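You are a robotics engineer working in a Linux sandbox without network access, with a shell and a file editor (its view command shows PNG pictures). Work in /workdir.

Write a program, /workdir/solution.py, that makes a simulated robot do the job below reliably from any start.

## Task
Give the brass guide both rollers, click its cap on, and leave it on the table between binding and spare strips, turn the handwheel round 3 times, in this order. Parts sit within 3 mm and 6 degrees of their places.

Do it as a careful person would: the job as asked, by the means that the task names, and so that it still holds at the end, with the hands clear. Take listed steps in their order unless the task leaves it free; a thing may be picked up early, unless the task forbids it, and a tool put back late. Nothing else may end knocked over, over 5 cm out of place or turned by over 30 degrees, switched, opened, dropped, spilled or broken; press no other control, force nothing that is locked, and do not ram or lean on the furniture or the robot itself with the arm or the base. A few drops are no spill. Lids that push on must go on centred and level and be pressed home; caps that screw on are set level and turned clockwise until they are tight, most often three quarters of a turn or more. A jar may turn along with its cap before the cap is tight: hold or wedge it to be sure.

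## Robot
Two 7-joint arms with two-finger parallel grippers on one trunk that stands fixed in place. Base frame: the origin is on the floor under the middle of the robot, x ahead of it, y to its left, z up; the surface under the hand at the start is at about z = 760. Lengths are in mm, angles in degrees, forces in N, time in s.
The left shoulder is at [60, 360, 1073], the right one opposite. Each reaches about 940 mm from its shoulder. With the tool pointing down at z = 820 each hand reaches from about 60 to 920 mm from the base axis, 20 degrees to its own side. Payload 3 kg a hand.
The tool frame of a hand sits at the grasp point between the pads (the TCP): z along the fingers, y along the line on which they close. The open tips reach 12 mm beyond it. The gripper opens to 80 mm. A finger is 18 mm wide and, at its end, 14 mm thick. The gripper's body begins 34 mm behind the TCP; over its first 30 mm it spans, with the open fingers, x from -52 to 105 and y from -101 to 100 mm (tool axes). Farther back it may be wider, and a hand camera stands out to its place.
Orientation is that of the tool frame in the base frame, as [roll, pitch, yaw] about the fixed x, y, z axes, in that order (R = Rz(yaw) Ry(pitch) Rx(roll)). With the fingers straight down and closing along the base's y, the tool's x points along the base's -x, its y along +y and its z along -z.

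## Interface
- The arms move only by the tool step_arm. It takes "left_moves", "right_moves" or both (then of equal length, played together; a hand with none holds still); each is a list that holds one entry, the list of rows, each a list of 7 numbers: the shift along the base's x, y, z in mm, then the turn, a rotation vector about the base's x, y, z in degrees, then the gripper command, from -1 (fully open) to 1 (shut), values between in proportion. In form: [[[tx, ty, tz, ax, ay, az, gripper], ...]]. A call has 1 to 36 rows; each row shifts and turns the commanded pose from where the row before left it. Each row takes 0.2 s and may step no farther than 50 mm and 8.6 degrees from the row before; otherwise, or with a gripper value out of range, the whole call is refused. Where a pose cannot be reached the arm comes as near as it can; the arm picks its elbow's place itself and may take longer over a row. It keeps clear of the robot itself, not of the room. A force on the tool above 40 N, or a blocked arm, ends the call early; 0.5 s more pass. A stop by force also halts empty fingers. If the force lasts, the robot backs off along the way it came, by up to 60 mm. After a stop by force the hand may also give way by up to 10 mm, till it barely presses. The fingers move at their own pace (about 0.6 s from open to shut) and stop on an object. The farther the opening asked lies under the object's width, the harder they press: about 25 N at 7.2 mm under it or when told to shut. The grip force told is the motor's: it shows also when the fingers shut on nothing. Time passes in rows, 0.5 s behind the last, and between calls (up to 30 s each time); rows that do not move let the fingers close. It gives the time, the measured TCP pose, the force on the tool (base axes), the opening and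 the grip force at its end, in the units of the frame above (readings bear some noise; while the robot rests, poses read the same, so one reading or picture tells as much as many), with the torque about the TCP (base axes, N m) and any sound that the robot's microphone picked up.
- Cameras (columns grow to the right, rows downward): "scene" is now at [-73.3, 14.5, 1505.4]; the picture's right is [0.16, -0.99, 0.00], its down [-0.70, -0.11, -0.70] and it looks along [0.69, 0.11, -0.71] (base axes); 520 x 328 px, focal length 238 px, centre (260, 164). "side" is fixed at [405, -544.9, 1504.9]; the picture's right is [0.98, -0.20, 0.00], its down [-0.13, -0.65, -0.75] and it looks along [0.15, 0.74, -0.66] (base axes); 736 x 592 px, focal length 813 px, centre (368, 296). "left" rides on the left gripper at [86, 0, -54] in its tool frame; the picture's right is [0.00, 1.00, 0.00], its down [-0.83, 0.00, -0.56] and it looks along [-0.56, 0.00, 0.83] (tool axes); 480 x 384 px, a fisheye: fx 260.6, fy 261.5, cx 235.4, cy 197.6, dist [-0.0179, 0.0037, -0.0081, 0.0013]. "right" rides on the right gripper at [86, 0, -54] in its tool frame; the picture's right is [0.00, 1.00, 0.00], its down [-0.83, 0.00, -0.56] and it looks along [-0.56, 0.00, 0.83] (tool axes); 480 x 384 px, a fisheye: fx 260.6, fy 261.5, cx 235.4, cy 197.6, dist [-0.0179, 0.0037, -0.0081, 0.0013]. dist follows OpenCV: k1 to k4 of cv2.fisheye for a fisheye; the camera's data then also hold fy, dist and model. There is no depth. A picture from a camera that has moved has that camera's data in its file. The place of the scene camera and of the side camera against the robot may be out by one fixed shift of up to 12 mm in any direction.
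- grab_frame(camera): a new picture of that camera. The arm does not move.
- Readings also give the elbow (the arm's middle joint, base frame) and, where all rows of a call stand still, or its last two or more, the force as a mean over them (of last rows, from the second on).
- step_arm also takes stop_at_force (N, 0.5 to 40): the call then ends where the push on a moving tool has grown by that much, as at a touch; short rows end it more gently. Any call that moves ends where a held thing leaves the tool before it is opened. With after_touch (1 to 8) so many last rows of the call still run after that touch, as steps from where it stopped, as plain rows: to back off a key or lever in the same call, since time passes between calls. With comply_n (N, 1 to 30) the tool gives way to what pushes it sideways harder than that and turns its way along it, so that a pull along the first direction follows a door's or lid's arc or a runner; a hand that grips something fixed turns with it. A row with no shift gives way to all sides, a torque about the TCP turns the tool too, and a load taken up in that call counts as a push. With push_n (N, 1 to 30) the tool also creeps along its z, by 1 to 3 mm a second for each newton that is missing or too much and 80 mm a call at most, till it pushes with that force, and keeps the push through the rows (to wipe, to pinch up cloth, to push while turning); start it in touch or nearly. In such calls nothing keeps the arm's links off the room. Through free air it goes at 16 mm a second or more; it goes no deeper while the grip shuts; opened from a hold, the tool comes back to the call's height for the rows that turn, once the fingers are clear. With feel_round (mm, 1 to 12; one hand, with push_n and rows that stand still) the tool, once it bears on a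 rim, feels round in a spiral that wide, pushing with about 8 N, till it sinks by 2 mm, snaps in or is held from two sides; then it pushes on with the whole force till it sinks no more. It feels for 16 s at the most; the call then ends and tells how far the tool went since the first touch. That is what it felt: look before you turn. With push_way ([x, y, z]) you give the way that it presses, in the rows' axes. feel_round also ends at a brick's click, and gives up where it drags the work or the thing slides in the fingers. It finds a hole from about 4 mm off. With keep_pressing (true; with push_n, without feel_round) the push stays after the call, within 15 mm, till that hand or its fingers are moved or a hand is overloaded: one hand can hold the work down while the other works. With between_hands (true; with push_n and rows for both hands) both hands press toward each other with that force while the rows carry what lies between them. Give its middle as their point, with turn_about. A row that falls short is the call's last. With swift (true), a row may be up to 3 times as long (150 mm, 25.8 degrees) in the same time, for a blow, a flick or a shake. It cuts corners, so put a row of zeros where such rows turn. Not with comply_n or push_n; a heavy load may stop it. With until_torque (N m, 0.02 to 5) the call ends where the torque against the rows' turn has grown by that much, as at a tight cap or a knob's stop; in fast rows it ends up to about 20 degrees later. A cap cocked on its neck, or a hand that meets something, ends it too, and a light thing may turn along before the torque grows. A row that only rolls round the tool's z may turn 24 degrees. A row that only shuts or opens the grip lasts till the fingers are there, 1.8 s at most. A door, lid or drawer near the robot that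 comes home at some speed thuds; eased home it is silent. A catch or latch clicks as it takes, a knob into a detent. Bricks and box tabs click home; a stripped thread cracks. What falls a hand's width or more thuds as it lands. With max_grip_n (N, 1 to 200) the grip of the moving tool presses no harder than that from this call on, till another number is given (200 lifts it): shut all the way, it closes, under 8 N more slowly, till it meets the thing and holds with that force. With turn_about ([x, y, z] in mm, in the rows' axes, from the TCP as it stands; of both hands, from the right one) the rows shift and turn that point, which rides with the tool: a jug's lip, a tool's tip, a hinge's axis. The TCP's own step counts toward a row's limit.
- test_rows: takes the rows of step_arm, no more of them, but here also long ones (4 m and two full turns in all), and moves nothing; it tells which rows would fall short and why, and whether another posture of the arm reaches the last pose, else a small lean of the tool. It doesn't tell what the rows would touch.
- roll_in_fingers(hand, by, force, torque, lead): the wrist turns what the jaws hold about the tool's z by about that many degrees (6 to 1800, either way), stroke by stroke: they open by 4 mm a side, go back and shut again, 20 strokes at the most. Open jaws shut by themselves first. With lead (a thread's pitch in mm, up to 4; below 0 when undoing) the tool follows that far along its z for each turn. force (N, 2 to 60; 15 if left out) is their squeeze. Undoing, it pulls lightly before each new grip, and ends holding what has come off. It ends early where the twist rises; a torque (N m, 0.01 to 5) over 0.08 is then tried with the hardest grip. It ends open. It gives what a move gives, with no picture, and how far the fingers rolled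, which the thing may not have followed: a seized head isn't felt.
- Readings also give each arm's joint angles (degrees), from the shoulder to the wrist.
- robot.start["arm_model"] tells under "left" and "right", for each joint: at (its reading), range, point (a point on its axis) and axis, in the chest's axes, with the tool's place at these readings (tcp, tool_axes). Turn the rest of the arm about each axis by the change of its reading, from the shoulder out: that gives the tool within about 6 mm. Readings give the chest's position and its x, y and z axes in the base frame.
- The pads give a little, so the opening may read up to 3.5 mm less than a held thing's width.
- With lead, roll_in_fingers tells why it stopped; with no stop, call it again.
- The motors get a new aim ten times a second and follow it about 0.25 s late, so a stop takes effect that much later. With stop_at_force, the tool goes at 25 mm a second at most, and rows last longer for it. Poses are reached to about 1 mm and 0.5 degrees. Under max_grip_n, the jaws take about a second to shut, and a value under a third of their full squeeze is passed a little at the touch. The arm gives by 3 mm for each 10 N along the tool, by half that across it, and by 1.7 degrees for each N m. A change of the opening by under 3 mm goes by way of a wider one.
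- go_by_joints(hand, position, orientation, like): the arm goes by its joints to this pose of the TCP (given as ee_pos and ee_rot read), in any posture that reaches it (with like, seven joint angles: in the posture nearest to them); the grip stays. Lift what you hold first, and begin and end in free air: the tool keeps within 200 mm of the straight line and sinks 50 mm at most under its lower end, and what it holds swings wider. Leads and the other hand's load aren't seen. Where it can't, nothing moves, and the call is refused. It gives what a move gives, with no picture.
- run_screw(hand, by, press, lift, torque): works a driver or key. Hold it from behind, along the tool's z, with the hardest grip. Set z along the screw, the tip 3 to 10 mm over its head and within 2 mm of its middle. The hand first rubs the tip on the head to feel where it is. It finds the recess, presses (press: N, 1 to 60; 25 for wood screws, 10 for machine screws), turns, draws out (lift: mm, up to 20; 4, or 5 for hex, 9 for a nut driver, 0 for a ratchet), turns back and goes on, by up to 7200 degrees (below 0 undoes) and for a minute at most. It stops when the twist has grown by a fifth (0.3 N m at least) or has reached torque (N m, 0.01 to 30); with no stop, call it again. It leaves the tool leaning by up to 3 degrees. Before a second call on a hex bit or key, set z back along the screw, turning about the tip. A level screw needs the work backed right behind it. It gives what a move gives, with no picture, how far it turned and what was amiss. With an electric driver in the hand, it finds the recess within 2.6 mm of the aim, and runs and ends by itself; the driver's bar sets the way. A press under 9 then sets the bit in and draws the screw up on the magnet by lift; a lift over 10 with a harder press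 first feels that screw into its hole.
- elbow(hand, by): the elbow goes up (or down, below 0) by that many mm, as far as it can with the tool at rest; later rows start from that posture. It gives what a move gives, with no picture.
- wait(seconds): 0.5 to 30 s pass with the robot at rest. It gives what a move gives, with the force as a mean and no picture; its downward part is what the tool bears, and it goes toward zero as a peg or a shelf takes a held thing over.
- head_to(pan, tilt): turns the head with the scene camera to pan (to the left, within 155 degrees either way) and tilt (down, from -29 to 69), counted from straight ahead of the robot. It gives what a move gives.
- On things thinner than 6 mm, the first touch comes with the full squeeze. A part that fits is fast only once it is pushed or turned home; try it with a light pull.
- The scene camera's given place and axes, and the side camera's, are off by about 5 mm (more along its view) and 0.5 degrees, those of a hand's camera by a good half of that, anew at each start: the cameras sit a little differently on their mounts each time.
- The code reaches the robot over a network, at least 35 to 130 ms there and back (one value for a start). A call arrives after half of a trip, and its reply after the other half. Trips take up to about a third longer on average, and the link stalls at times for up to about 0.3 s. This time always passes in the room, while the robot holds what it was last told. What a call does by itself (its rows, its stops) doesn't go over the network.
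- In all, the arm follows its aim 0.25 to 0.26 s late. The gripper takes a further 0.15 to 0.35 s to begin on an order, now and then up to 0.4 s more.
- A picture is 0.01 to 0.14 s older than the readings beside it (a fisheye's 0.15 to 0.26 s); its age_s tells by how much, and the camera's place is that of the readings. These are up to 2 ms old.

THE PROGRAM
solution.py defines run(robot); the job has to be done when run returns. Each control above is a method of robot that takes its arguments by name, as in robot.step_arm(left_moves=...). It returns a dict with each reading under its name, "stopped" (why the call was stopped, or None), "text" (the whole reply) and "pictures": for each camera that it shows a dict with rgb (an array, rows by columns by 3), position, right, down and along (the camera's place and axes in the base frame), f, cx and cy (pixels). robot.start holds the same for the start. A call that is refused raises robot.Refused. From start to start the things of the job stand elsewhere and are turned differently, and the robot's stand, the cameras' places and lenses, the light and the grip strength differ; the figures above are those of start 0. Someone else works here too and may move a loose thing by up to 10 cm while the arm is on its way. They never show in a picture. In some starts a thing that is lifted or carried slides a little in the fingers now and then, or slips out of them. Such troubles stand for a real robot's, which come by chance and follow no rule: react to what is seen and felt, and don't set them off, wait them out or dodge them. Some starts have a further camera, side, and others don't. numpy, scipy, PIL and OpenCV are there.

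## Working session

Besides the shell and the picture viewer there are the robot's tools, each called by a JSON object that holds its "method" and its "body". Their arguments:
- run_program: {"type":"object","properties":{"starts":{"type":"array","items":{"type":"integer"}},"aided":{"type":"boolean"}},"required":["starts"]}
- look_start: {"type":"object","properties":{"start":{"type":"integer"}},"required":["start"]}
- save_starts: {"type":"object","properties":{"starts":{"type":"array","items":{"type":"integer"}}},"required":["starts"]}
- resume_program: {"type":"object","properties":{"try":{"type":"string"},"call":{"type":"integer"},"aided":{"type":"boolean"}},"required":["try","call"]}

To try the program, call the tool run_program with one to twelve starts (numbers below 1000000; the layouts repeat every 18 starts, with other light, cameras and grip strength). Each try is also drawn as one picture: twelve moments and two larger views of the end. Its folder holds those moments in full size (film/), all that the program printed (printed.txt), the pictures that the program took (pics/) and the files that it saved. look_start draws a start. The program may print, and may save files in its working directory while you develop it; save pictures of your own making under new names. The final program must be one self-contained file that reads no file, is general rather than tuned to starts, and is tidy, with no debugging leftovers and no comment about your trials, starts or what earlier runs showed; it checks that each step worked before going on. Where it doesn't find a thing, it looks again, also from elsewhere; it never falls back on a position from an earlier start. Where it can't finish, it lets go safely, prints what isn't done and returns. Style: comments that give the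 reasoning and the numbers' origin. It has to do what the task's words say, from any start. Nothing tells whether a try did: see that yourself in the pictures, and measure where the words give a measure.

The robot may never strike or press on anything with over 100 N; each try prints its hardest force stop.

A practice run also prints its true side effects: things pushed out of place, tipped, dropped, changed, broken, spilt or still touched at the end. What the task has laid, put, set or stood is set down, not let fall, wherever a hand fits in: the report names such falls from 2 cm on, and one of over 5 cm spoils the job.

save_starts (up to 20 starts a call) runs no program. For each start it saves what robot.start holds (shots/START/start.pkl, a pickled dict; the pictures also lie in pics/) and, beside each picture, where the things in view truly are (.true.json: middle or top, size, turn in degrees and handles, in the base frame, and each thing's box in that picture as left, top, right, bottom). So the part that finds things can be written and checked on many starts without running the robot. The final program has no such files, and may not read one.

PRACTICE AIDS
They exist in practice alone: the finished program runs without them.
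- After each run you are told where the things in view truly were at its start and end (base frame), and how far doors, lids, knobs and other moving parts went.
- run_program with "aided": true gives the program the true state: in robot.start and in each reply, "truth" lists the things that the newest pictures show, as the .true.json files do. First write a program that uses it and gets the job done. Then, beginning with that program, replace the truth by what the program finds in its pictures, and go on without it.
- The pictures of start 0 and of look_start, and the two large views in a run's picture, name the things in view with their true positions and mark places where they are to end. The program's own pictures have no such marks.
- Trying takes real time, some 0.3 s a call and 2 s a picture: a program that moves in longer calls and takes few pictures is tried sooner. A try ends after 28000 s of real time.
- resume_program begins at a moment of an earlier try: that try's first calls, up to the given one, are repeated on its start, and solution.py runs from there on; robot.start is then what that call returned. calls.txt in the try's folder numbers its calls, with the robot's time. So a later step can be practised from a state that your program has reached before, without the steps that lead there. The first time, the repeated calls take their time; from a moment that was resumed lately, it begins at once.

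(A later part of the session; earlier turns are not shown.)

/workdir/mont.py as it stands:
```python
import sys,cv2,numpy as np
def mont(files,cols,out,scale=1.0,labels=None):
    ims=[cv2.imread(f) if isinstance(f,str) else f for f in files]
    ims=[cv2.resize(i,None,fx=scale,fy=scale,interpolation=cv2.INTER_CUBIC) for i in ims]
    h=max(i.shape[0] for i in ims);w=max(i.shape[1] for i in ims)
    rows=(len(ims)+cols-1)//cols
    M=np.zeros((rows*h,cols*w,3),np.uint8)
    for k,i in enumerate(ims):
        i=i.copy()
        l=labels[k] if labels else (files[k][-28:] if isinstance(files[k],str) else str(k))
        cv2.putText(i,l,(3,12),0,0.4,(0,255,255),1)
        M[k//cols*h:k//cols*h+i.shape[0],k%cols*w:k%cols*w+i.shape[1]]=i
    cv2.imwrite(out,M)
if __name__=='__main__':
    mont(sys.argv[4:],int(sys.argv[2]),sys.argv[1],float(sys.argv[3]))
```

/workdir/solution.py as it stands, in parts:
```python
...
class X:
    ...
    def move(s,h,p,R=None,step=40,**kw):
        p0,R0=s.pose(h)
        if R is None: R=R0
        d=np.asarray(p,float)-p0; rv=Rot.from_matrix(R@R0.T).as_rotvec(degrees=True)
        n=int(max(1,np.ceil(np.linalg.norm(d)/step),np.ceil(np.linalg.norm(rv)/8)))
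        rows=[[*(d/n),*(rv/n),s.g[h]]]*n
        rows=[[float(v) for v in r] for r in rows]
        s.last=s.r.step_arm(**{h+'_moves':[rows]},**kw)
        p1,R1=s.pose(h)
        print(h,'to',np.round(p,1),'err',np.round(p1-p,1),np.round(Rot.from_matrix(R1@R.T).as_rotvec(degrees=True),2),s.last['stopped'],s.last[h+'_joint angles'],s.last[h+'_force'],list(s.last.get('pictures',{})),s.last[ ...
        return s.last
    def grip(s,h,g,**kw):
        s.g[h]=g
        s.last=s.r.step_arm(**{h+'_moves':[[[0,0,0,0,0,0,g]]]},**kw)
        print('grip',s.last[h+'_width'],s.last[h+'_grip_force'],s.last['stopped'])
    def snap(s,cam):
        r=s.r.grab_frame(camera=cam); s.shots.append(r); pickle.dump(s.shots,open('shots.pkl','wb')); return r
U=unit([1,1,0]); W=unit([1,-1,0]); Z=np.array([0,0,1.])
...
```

View /workdir/v/a.png

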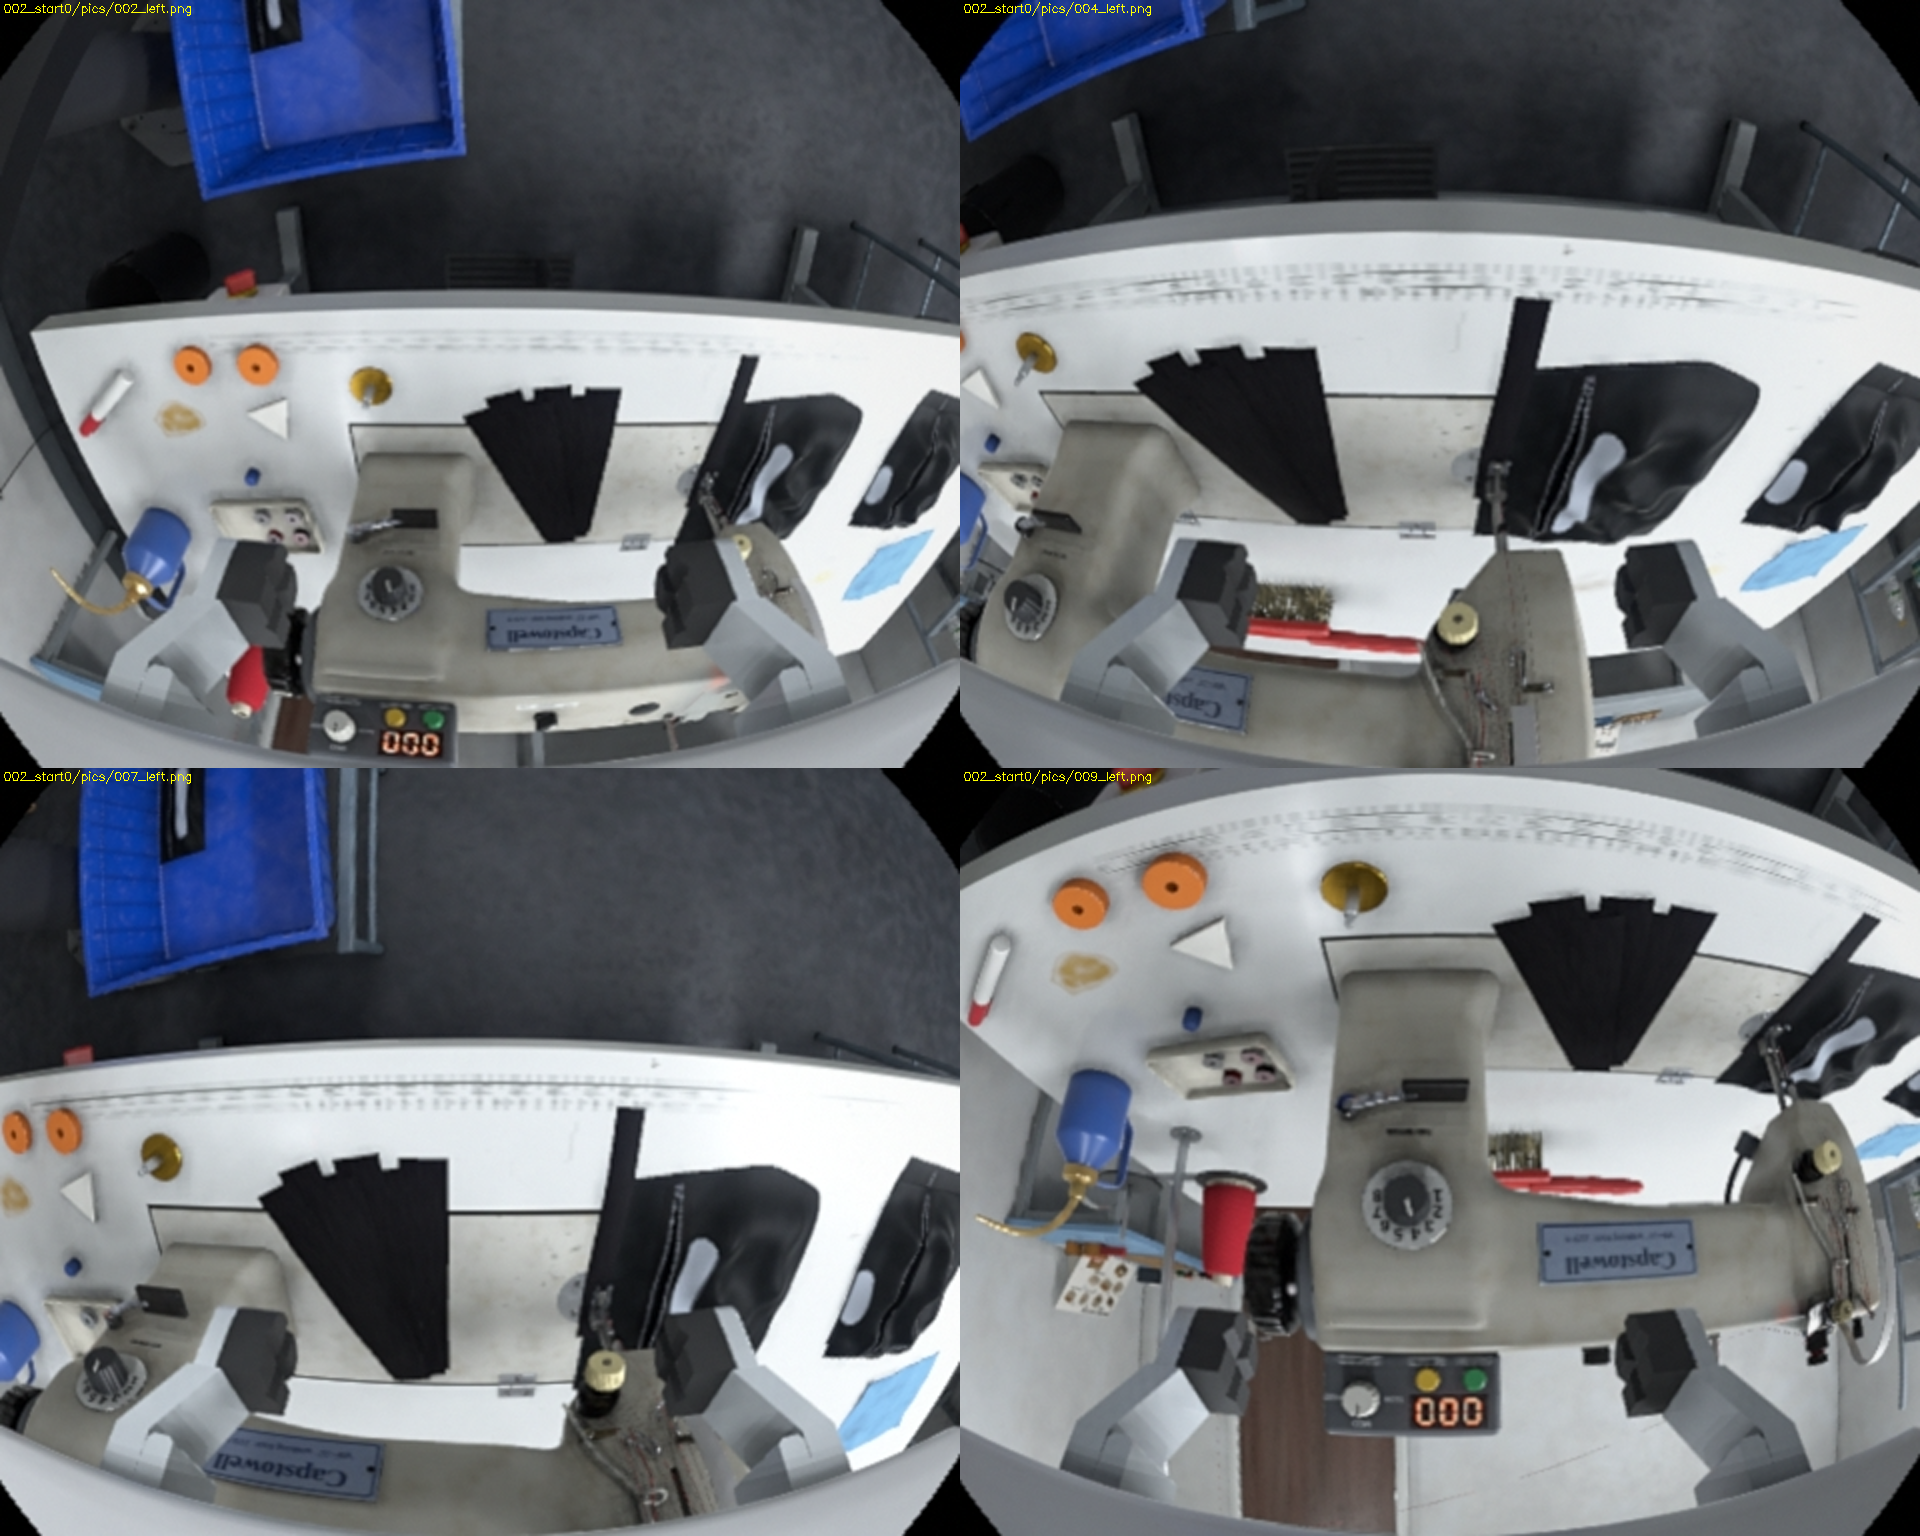

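View /workdir/v/b.png

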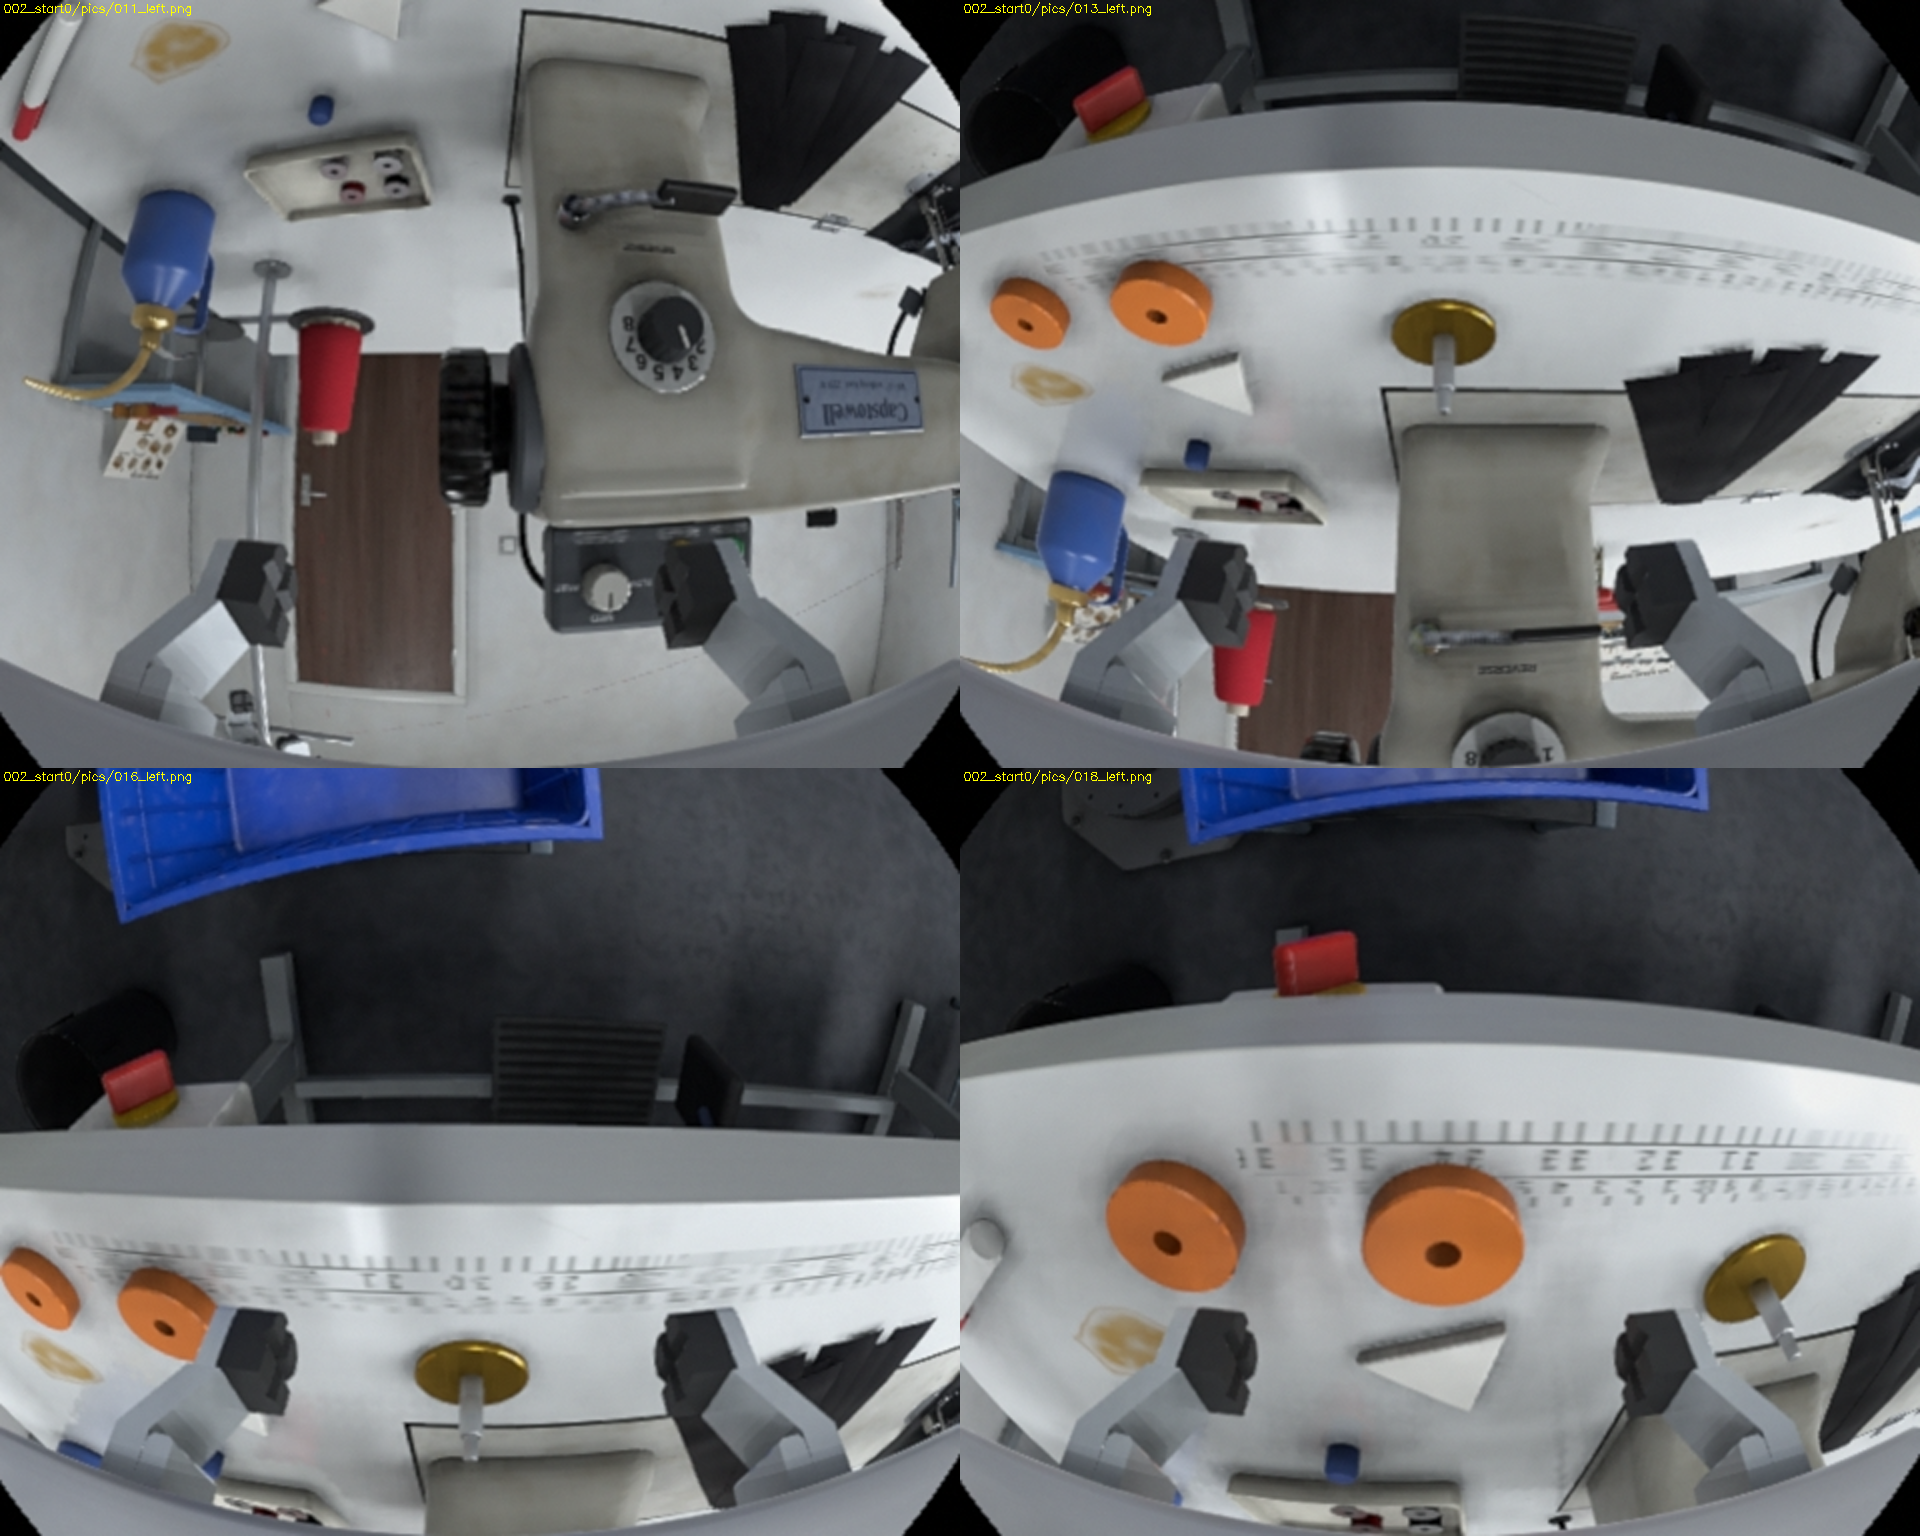

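View /workdir/v/c.png

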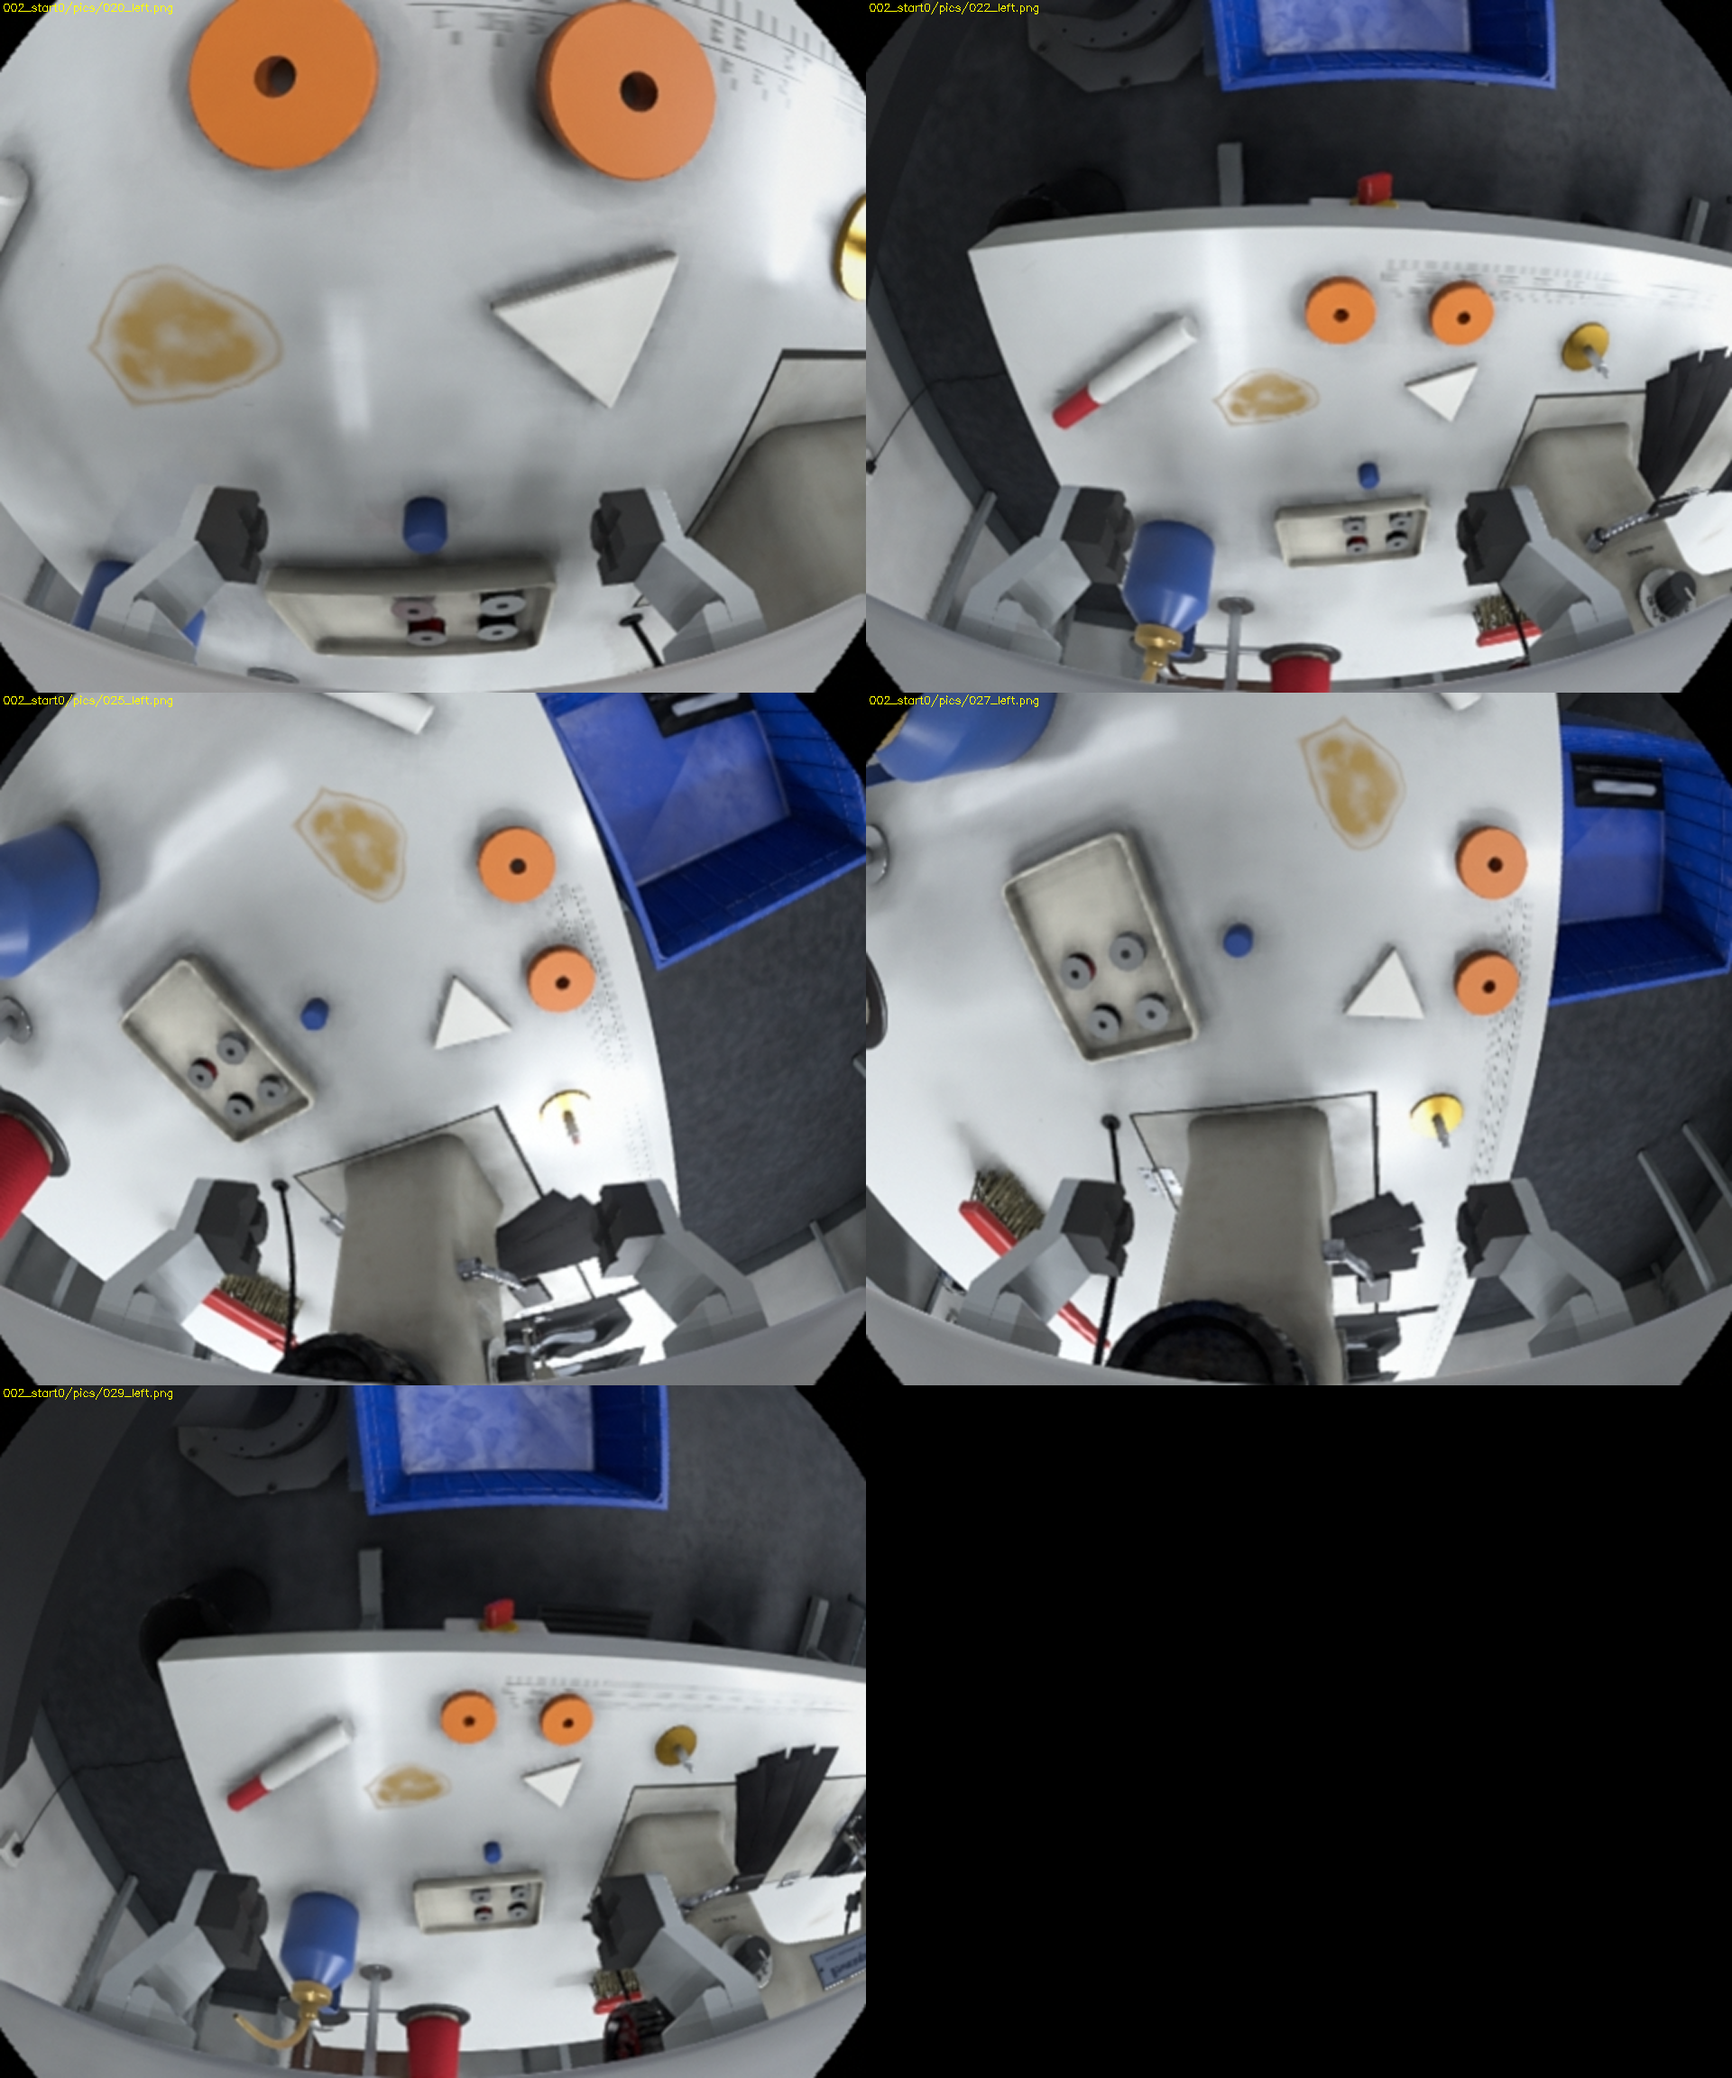

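View /workdir/runs/002_start0/film.png

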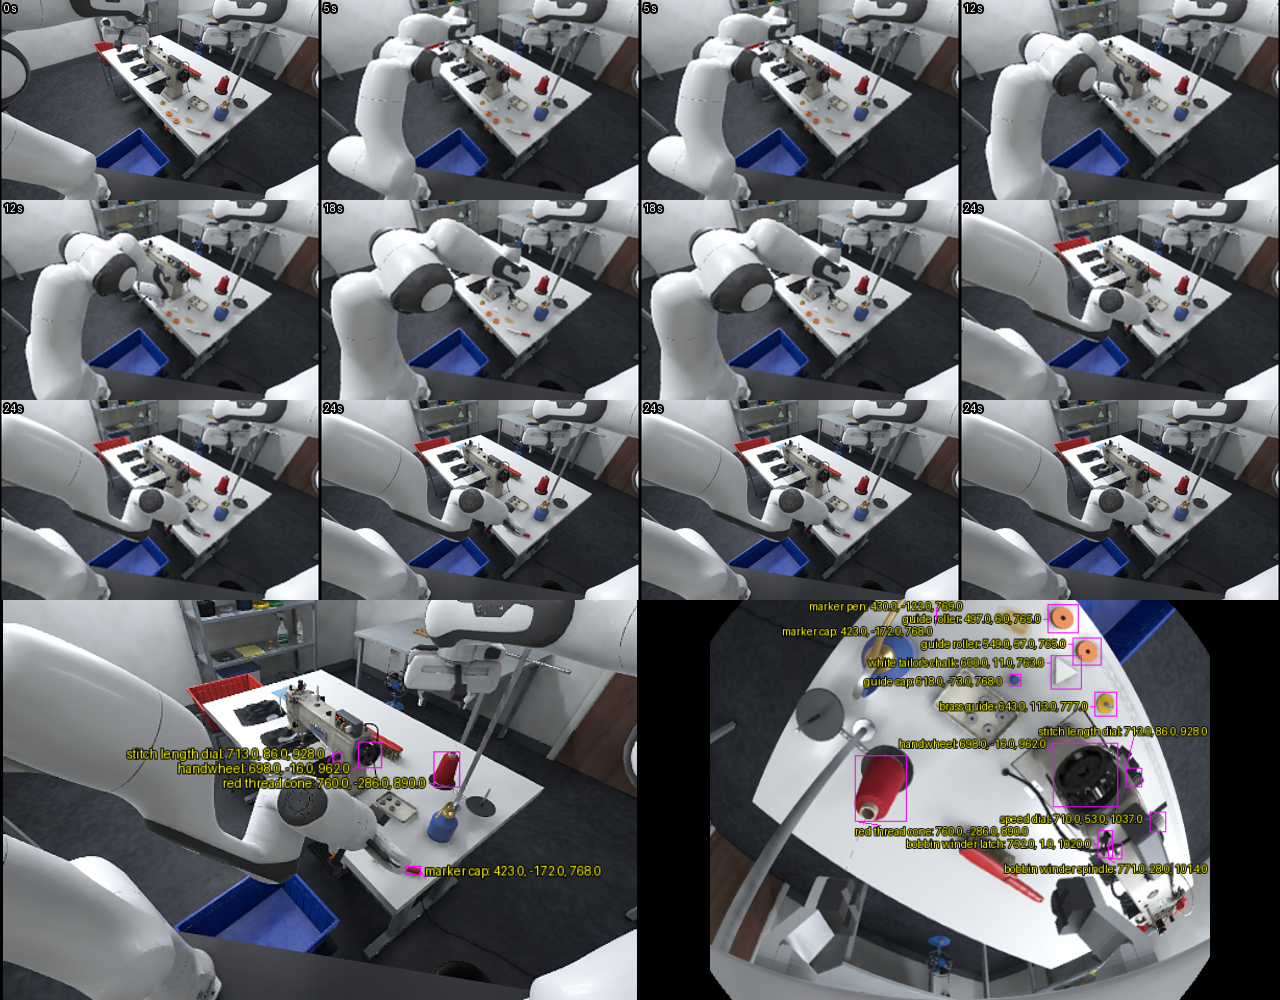

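```bash
cd /workdir; cat > geo.py <<'E'
import json,numpy as np,cv2
U=np.array([1,1,0])/2**.5; W=np.array([1,-1,0])/2**.5; Z=np.array([0,0,1.])
def load(f):
    c=json.load(open(f.replace('.png','.json'))); c['rgb']=cv2.imread(f)[...,::-1].copy(); return c
def axes(c): return np.c_[c['right'],c['down'],c['along']]
def ray(c,px):
    px=np.atleast_2d(np.array(px,float))
    x=(px[:,0]-c['cx'])/c['f']; y=(px[:,1]-c['cy'])/c.get('fy',c['f'])
    if c.get('model')=='fisheye':
        rd=np.hypot(x,y)+1e-12; t=rd.copy(); k=c['dist']
        for _ in range(20): t=rd/(1+k[0]*t**2+k[1]*t**4+k[2]*t**6+k[3]*t**8)
        d=np.c_[x/rd*np.sin(t),y/rd*np.sin(t),np.cos(t)]
    else:
        d=np.c_[x,y,np.ones_like(x)]; d/=np.linalg.norm(d,axis=1)[:,None]
    return d@axes(c).T
def proj(c,P):
    P=np.asarray(P,float); q=(P-np.array(c['position']))@axes(c)
    if c.get('model')=='fisheye':
        r=np.hypot(q[...,0],q[...,1])+1e-12; t=np.arctan2(r,q[...,2]); k=c['dist']
        s=t*(1+k[0]*t**2+k[1]*t**4+k[2]*t**6+k[3]*t**8)/r
    else: s=1/q[...,2]
    return np.stack([q[...,0]*s*c['f']+c['cx'],q[...,1]*s*c.get('fy',c['f'])+c['cy']],-1)
def tri(obs):
    A=0;b=0
    for c,px in obs:
        d=ray(c,px)[0]; M=np.eye(3)-np.outer(d,d); A=A+M; b=b+M@np.array(c['position'])
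    p=np.linalg.solve(A,b)
    return p,[np.round(proj(c,p)-px,1) for c,px in obs]
def onplane(c,px,p0,n):
    d=ray(c,px); o=np.array(c['position']); return o+d*(((np.array(p0)-o)@n)/(d@n))[:,None]
def ortho(c,p0,a,b,ra,rb,res):
    A,B=np.meshgrid(np.arange(ra[0],ra[1],res),np.arange(rb[0],rb[1],res))
    px=proj(c,np.array(p0)+A[...,None]*a+B[...,None]*b).astype('f4')
    return cv2.remap(c['rgb'],px[...,0],px[...,1],cv2.INTER_CUBIC)
def grid(im,ra,rb,res,step):
    im=im[...,::-1].copy(); o=im.copy()
    for v in np.arange(np.ceil(ra[0]/step)*step,ra[1],step):
        x=int((v-ra[0])/res); cv2.line(o,(x,0),(x,9999),(0,255,0),1); cv2.putText(im,'%g'%v,(x+1,im.shape[0]-3),0,.33,(0,0,255));cv2.putText(o,'%g'%v,(x+1,im.shape[0]-3),0,.33,(0,0,255))
    for v in np.arange(np.ceil(rb[0]/step)*step,rb[1],step):
        y=int((v-rb[0])/res); cv2.line(o,(0,y),(9999,y),(0,255,0),1); cv2.putText(im,'%g'%v,(1,y-1),0,.33,(0,0,255));cv2.putText(o,'%g'%v,(1,y-1),0,.33,(0,0,255))
    return cv2.addWeighted(im,.75,o,.25,0)
E
cat > m1.py <<'E'
from geo import *
from mont import mont
L=lambda n:load(f'runs/002_start0/pics/{n:03d}_left.png')
O=np.array([697,-18,0.])
def uw(p): return np.round([(p-O)@U,(p-O)@W,p[2]],1)
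def T(name,obs):
    p,r=tri([(L(n),np.array(px)/2) for n,px in obs]); print(name,uw(p),r)
T('spout tip',[(2,(52,568)),(9,(977-960,1218-768)),(11,(26,381))])
T('can neck',[(2,(137,590)),(9,(1077-960,1177-768)),(11,(151,322))])
T('spout top',[(2,(100,610)),(9,(1035-960,1232-768)),(11,(80,394))])
T('lever end',[(2,(437,519)),(9,(1469-960,1090-768)),(11,(738,200)),(7,(187,1303-768))])
T('lever pivot',[(2,(352,527)),(9,(1348-960,1103-768)),(11,(572,210))])
T('dial top',[(2,(388,580)),(9,(1407-960,1200-768)),(11,(676,328))])
T('tension',[(2,(742,545)),(9,(1828-960,1157-768)),(4,(1458-960,624)),(7,(604,1368-768))])
T('speed dial',[(2,(337,724)),(9,(1360-960,1402-768)),(11,(608,590))])
T('pole foot',[(9,(1186-960,1134-768)),(11,(272,268)),(22,((1247-875)*1.097,611*1.097))])
T('box tl',[(9,(1327-960,1433-768)),(11,(550,631))])
T('box tr',[(9,(1498-960,1433-768)),(2,(455,762))])
c=L(11); a=grid(ortho(c,O,U,-Z,(-60,160),(-1080,-820),.4),(-60,160),(-1080,-820),.4,20)
c=L(13); g=np.array([643,113,0.]); b=grid(ortho(c,g,U,-Z,(-25,25),(-805,-745),.1),(-25,25),(-805,-745),.1,5)
mont([a,b],2,'v/a.png')
c=L(2); a=grid(ortho(c,O+760*Z,U,W,(-400,560),(-260,200),.8),(-400,560),(-260,200),.8,50)
cv2.imwrite('v/b.png',a)
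E
python3 m1.py
```

```text
spout tip [-267.4  -35.8  944.5] [array([-0.1, -0. ]), array([0.1, 0.2]), array([-0.1, -0.3])]
can neck [-265.4   97.4  865.2] [array([-1.3, -0.7]), array([1.3, 0.5]), array([ 0.3, -0.2])]
spout top [-250.1   23.1  941.5] [array([-4.6, -3.1]), array([-1.1,  0.9]), array([9.3, 0.1])]
lever end [123.5 -75.4 870.2] [array([ 0.7, -1.4]), array([2.2, 0.4]), array([-2.3,  0.5]), array([-1.3,  0.5])]
lever pivot [ 49.8 -55.9 868.6] [array([0.3, 0.7]), array([-0.8,  0.9]), array([ 0.5, -2.3])]
dial top [ 87.8 -67.8 930.4] [array([-0.6,  0.5]), array([0.5, 0.1]), array([ 0.4, -1.1])]
tension [372.2 -68.7 909. ] [array([-1.7, -0.4]), array([1. , 1.7]), array([-1.3, -2.3]), array([2.7, 1. ])]
speed dial [  61.2  -43.5 1038.4] [array([ 0. , -0.1]), array([0. , 0.4]), array([-0.1, -0.3])]
pole foot [-221.8  246.4  752.9] [array([ 0.3, -0.6]), array([-0.6, -0.5]), array([0.3, 1.3])]
box tl [  39.2  -26.5 1059.9] [array([-0.2,  0.1]), array([ 0.2, -0.2])]
box tr [ 138.5  -29.8 1057.6] [array([ 0.9, -0.3]), array([-0.8,  0.2])]
```

View /workdir/v/a.png

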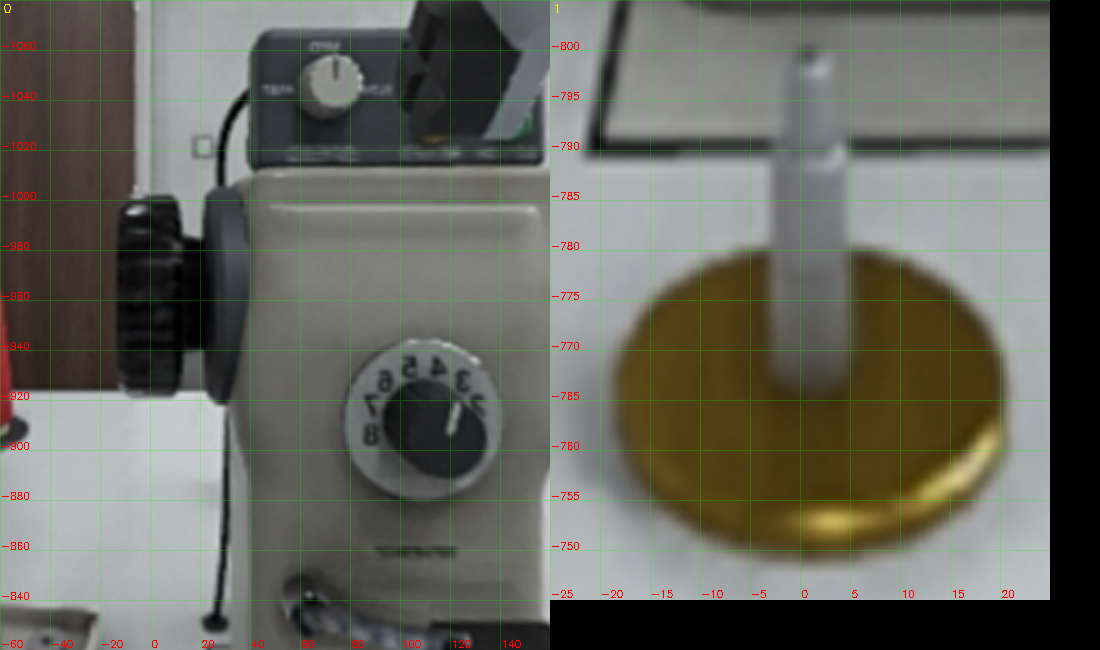

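View /workdir/v/b.png

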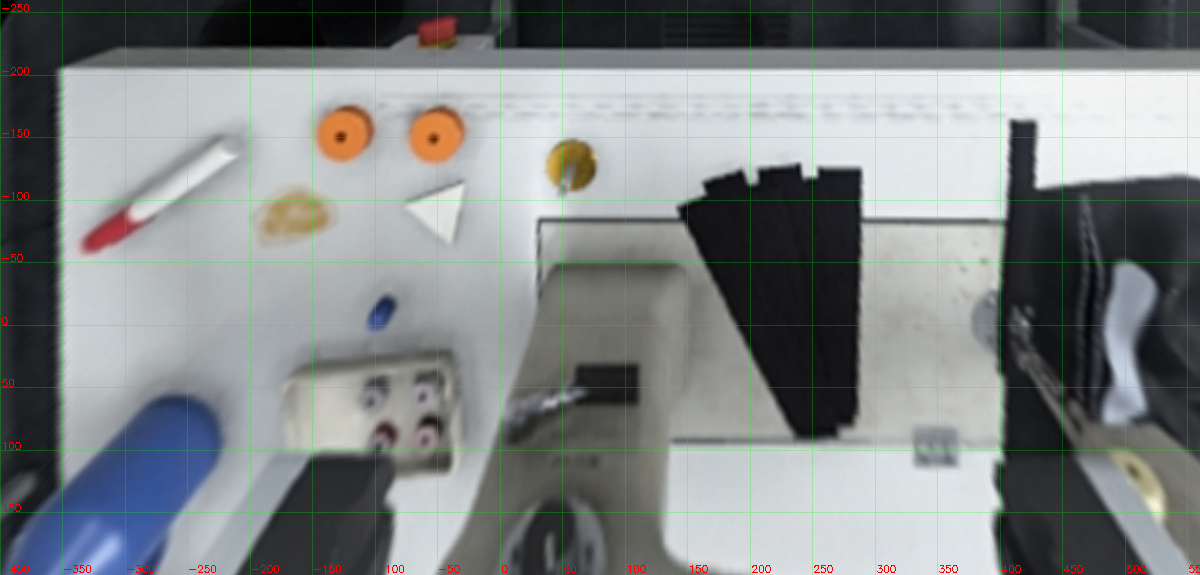

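```bash
cd /workdir; cat > xlib.py <<'E'
import numpy as np, pickle, cv2
from scipy.spatial.transform import Rotation as Rot
def rotm(e): return Rot.from_euler('xyz',e,degrees=True).as_matrix()
def rv(v): return Rot.from_rotvec(v,degrees=True).as_matrix()
def unit(v): v=np.asarray(v,float); return v/np.linalg.norm(v)
def frame(z,x):
    z=unit(z); x=np.asarray(x,float); x=unit(x-z*(x@z)); return np.c_[x,np.cross(z,x),z]
class X:
    def __init__(s,robot):
        s.r=robot; s.last=robot.start; s.g={'left':-1,'right':-1}; s.shots=[]
        s.cmd={h:s.pose(h) for h in s.g}
    def pose(s,h): return np.array(s.last[h+'_ee_pos'],float),rotm(s.last[h+'_ee_rot'])
    def rep(s,h,tag=''):
        p,R=s.cmd[h]; p1,R1=s.pose(h)
        print(tag,h[0],np.round(p1,1),'e',np.round(p1-p,1),np.round(Rot.from_matrix(R1@R.T).as_rotvec(degrees=True),1),s.last['stopped'] or '','q',np.round(s.last[h+'_joint angles']).astype(int),'F',s.last[h+'_force'],'w',s.last[h+'_width'],s.last['t'])
    def move(s,h,p,R=None,step=40,hold=0,**kw):
        p0,R0=s.cmd[h]
        if R is None: R=R0
        p=np.asarray(p,float)
        d=p-p0; r=Rot.from_matrix(R@R0.T).as_rotvec(degrees=True)
        n=int(max(1,np.ceil(np.linalg.norm(d)/step),np.ceil(np.linalg.norm(r)/8)))
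        rows=[[*(d/n),*(r/n),s.g[h]]]*n+[[0]*6+[s.g[h]]]*hold
        rows=[[float(v) for v in r] for r in rows]
        s.last=s.r.step_arm(**{h+'_moves':[rows]},**kw)
        s.cmd[h]=(p,R); s.rep(h)
        if s.last['stopped']: s.cmd[h]=s.pose(h)
        return s.last
    def grip(s,h,g,**kw):
        s.g[h]=g
        s.last=s.r.step_arm(**{h+'_moves':[[[0,0,0,0,0,0,g]]]},**kw)
        s.rep(h,'grip %.1f'%s.last[h+'_grip_force'])
    def snap(s,cam):
        r=s.r.grab_frame(camera=cam); s.shots.append((s.last,r)); pickle.dump(s.shots,open('shots.pkl','wb')); return r
U=unit([1,1,0]); W=unit([1,-1,0]); Z=np.array([0,0,1.])
E
cat > e2.py <<'E'
def run(robot):
    x=X(robot)
    O=np.array([697,-18,0.])
    def P(u,w,z): return O+u*U+w*W+z*Z
    def cam_at(h,c,target,xdir):
        a=unit(target-c); xd=np.asarray(xdir,float); xd=unit(xd-a*(xd@a))
        z=0.8267*a+0.5626*xd; xx=-0.5626*a+0.8267*xd
        R=frame(z,xx); p=c-R@np.array([86,0,-54.])
        x.move(h,p,R,hold=2); x.snap(h)
    h='left'
    x.move('right',[330,-400,1200])
    x.move(h,P(-60,-250,1000),frame(-Z,-W))
    D=frame(-Z,-W)
    for yaw,p in [(0,P(-50,-110,870)),(50,P(-70,-110,850)),(-50,P(-50,-130,850)),(-90,P(-70,-150,850)),(0,P(-50,-150,820))]:
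        x.move(h,p,rv(Z*yaw)@D,hold=2); x.snap(h)
    x.move(h,P(-50,-130,850),rv(U*30)@D,hold=2); x.snap(h)
    x.move(h,P(-50,-150,800),D)
    for i in range(2):
        x.last=robot.wait(seconds=0.5); x.rep(h,'wait')
    x.snap(h)
    for d in ([.3,0,0],[.3,0,0],[.3,0,0],[-.3,0,0],[-.3,0,0],[0,.5,0],[0,.5,0],[0,-1,0],[0,0,.5],[0,0,-.5],[0,0,-10],[0,0,10]):
        print(d,end=' ');x.move(h,x.cmd[h][0]+d)
    x.last=robot.wait(seconds=2); x.rep(h,'wait')
    x.move(h,P(-100,-150,900),D)
    x.move(h,P(-120,-150,1000),D)
    a=np.radians(40)
    zt=U*np.cos(a)-Z*np.sin(a)
    x.move(h,P(-90,-60,1010),frame(zt,-U),hold=2); x.snap(h)
    x.move(h,P(-70,0,1010),frame(zt,-U),hold=2); x.snap(h)
    x.move(h,P(-45,0,995),frame(zt,-U),hold=2); x.snap(h)
    x.snap('scene');x.snap('side')
E
cat xlib.py e2.py > solution.py
```

```text
(no output)
```

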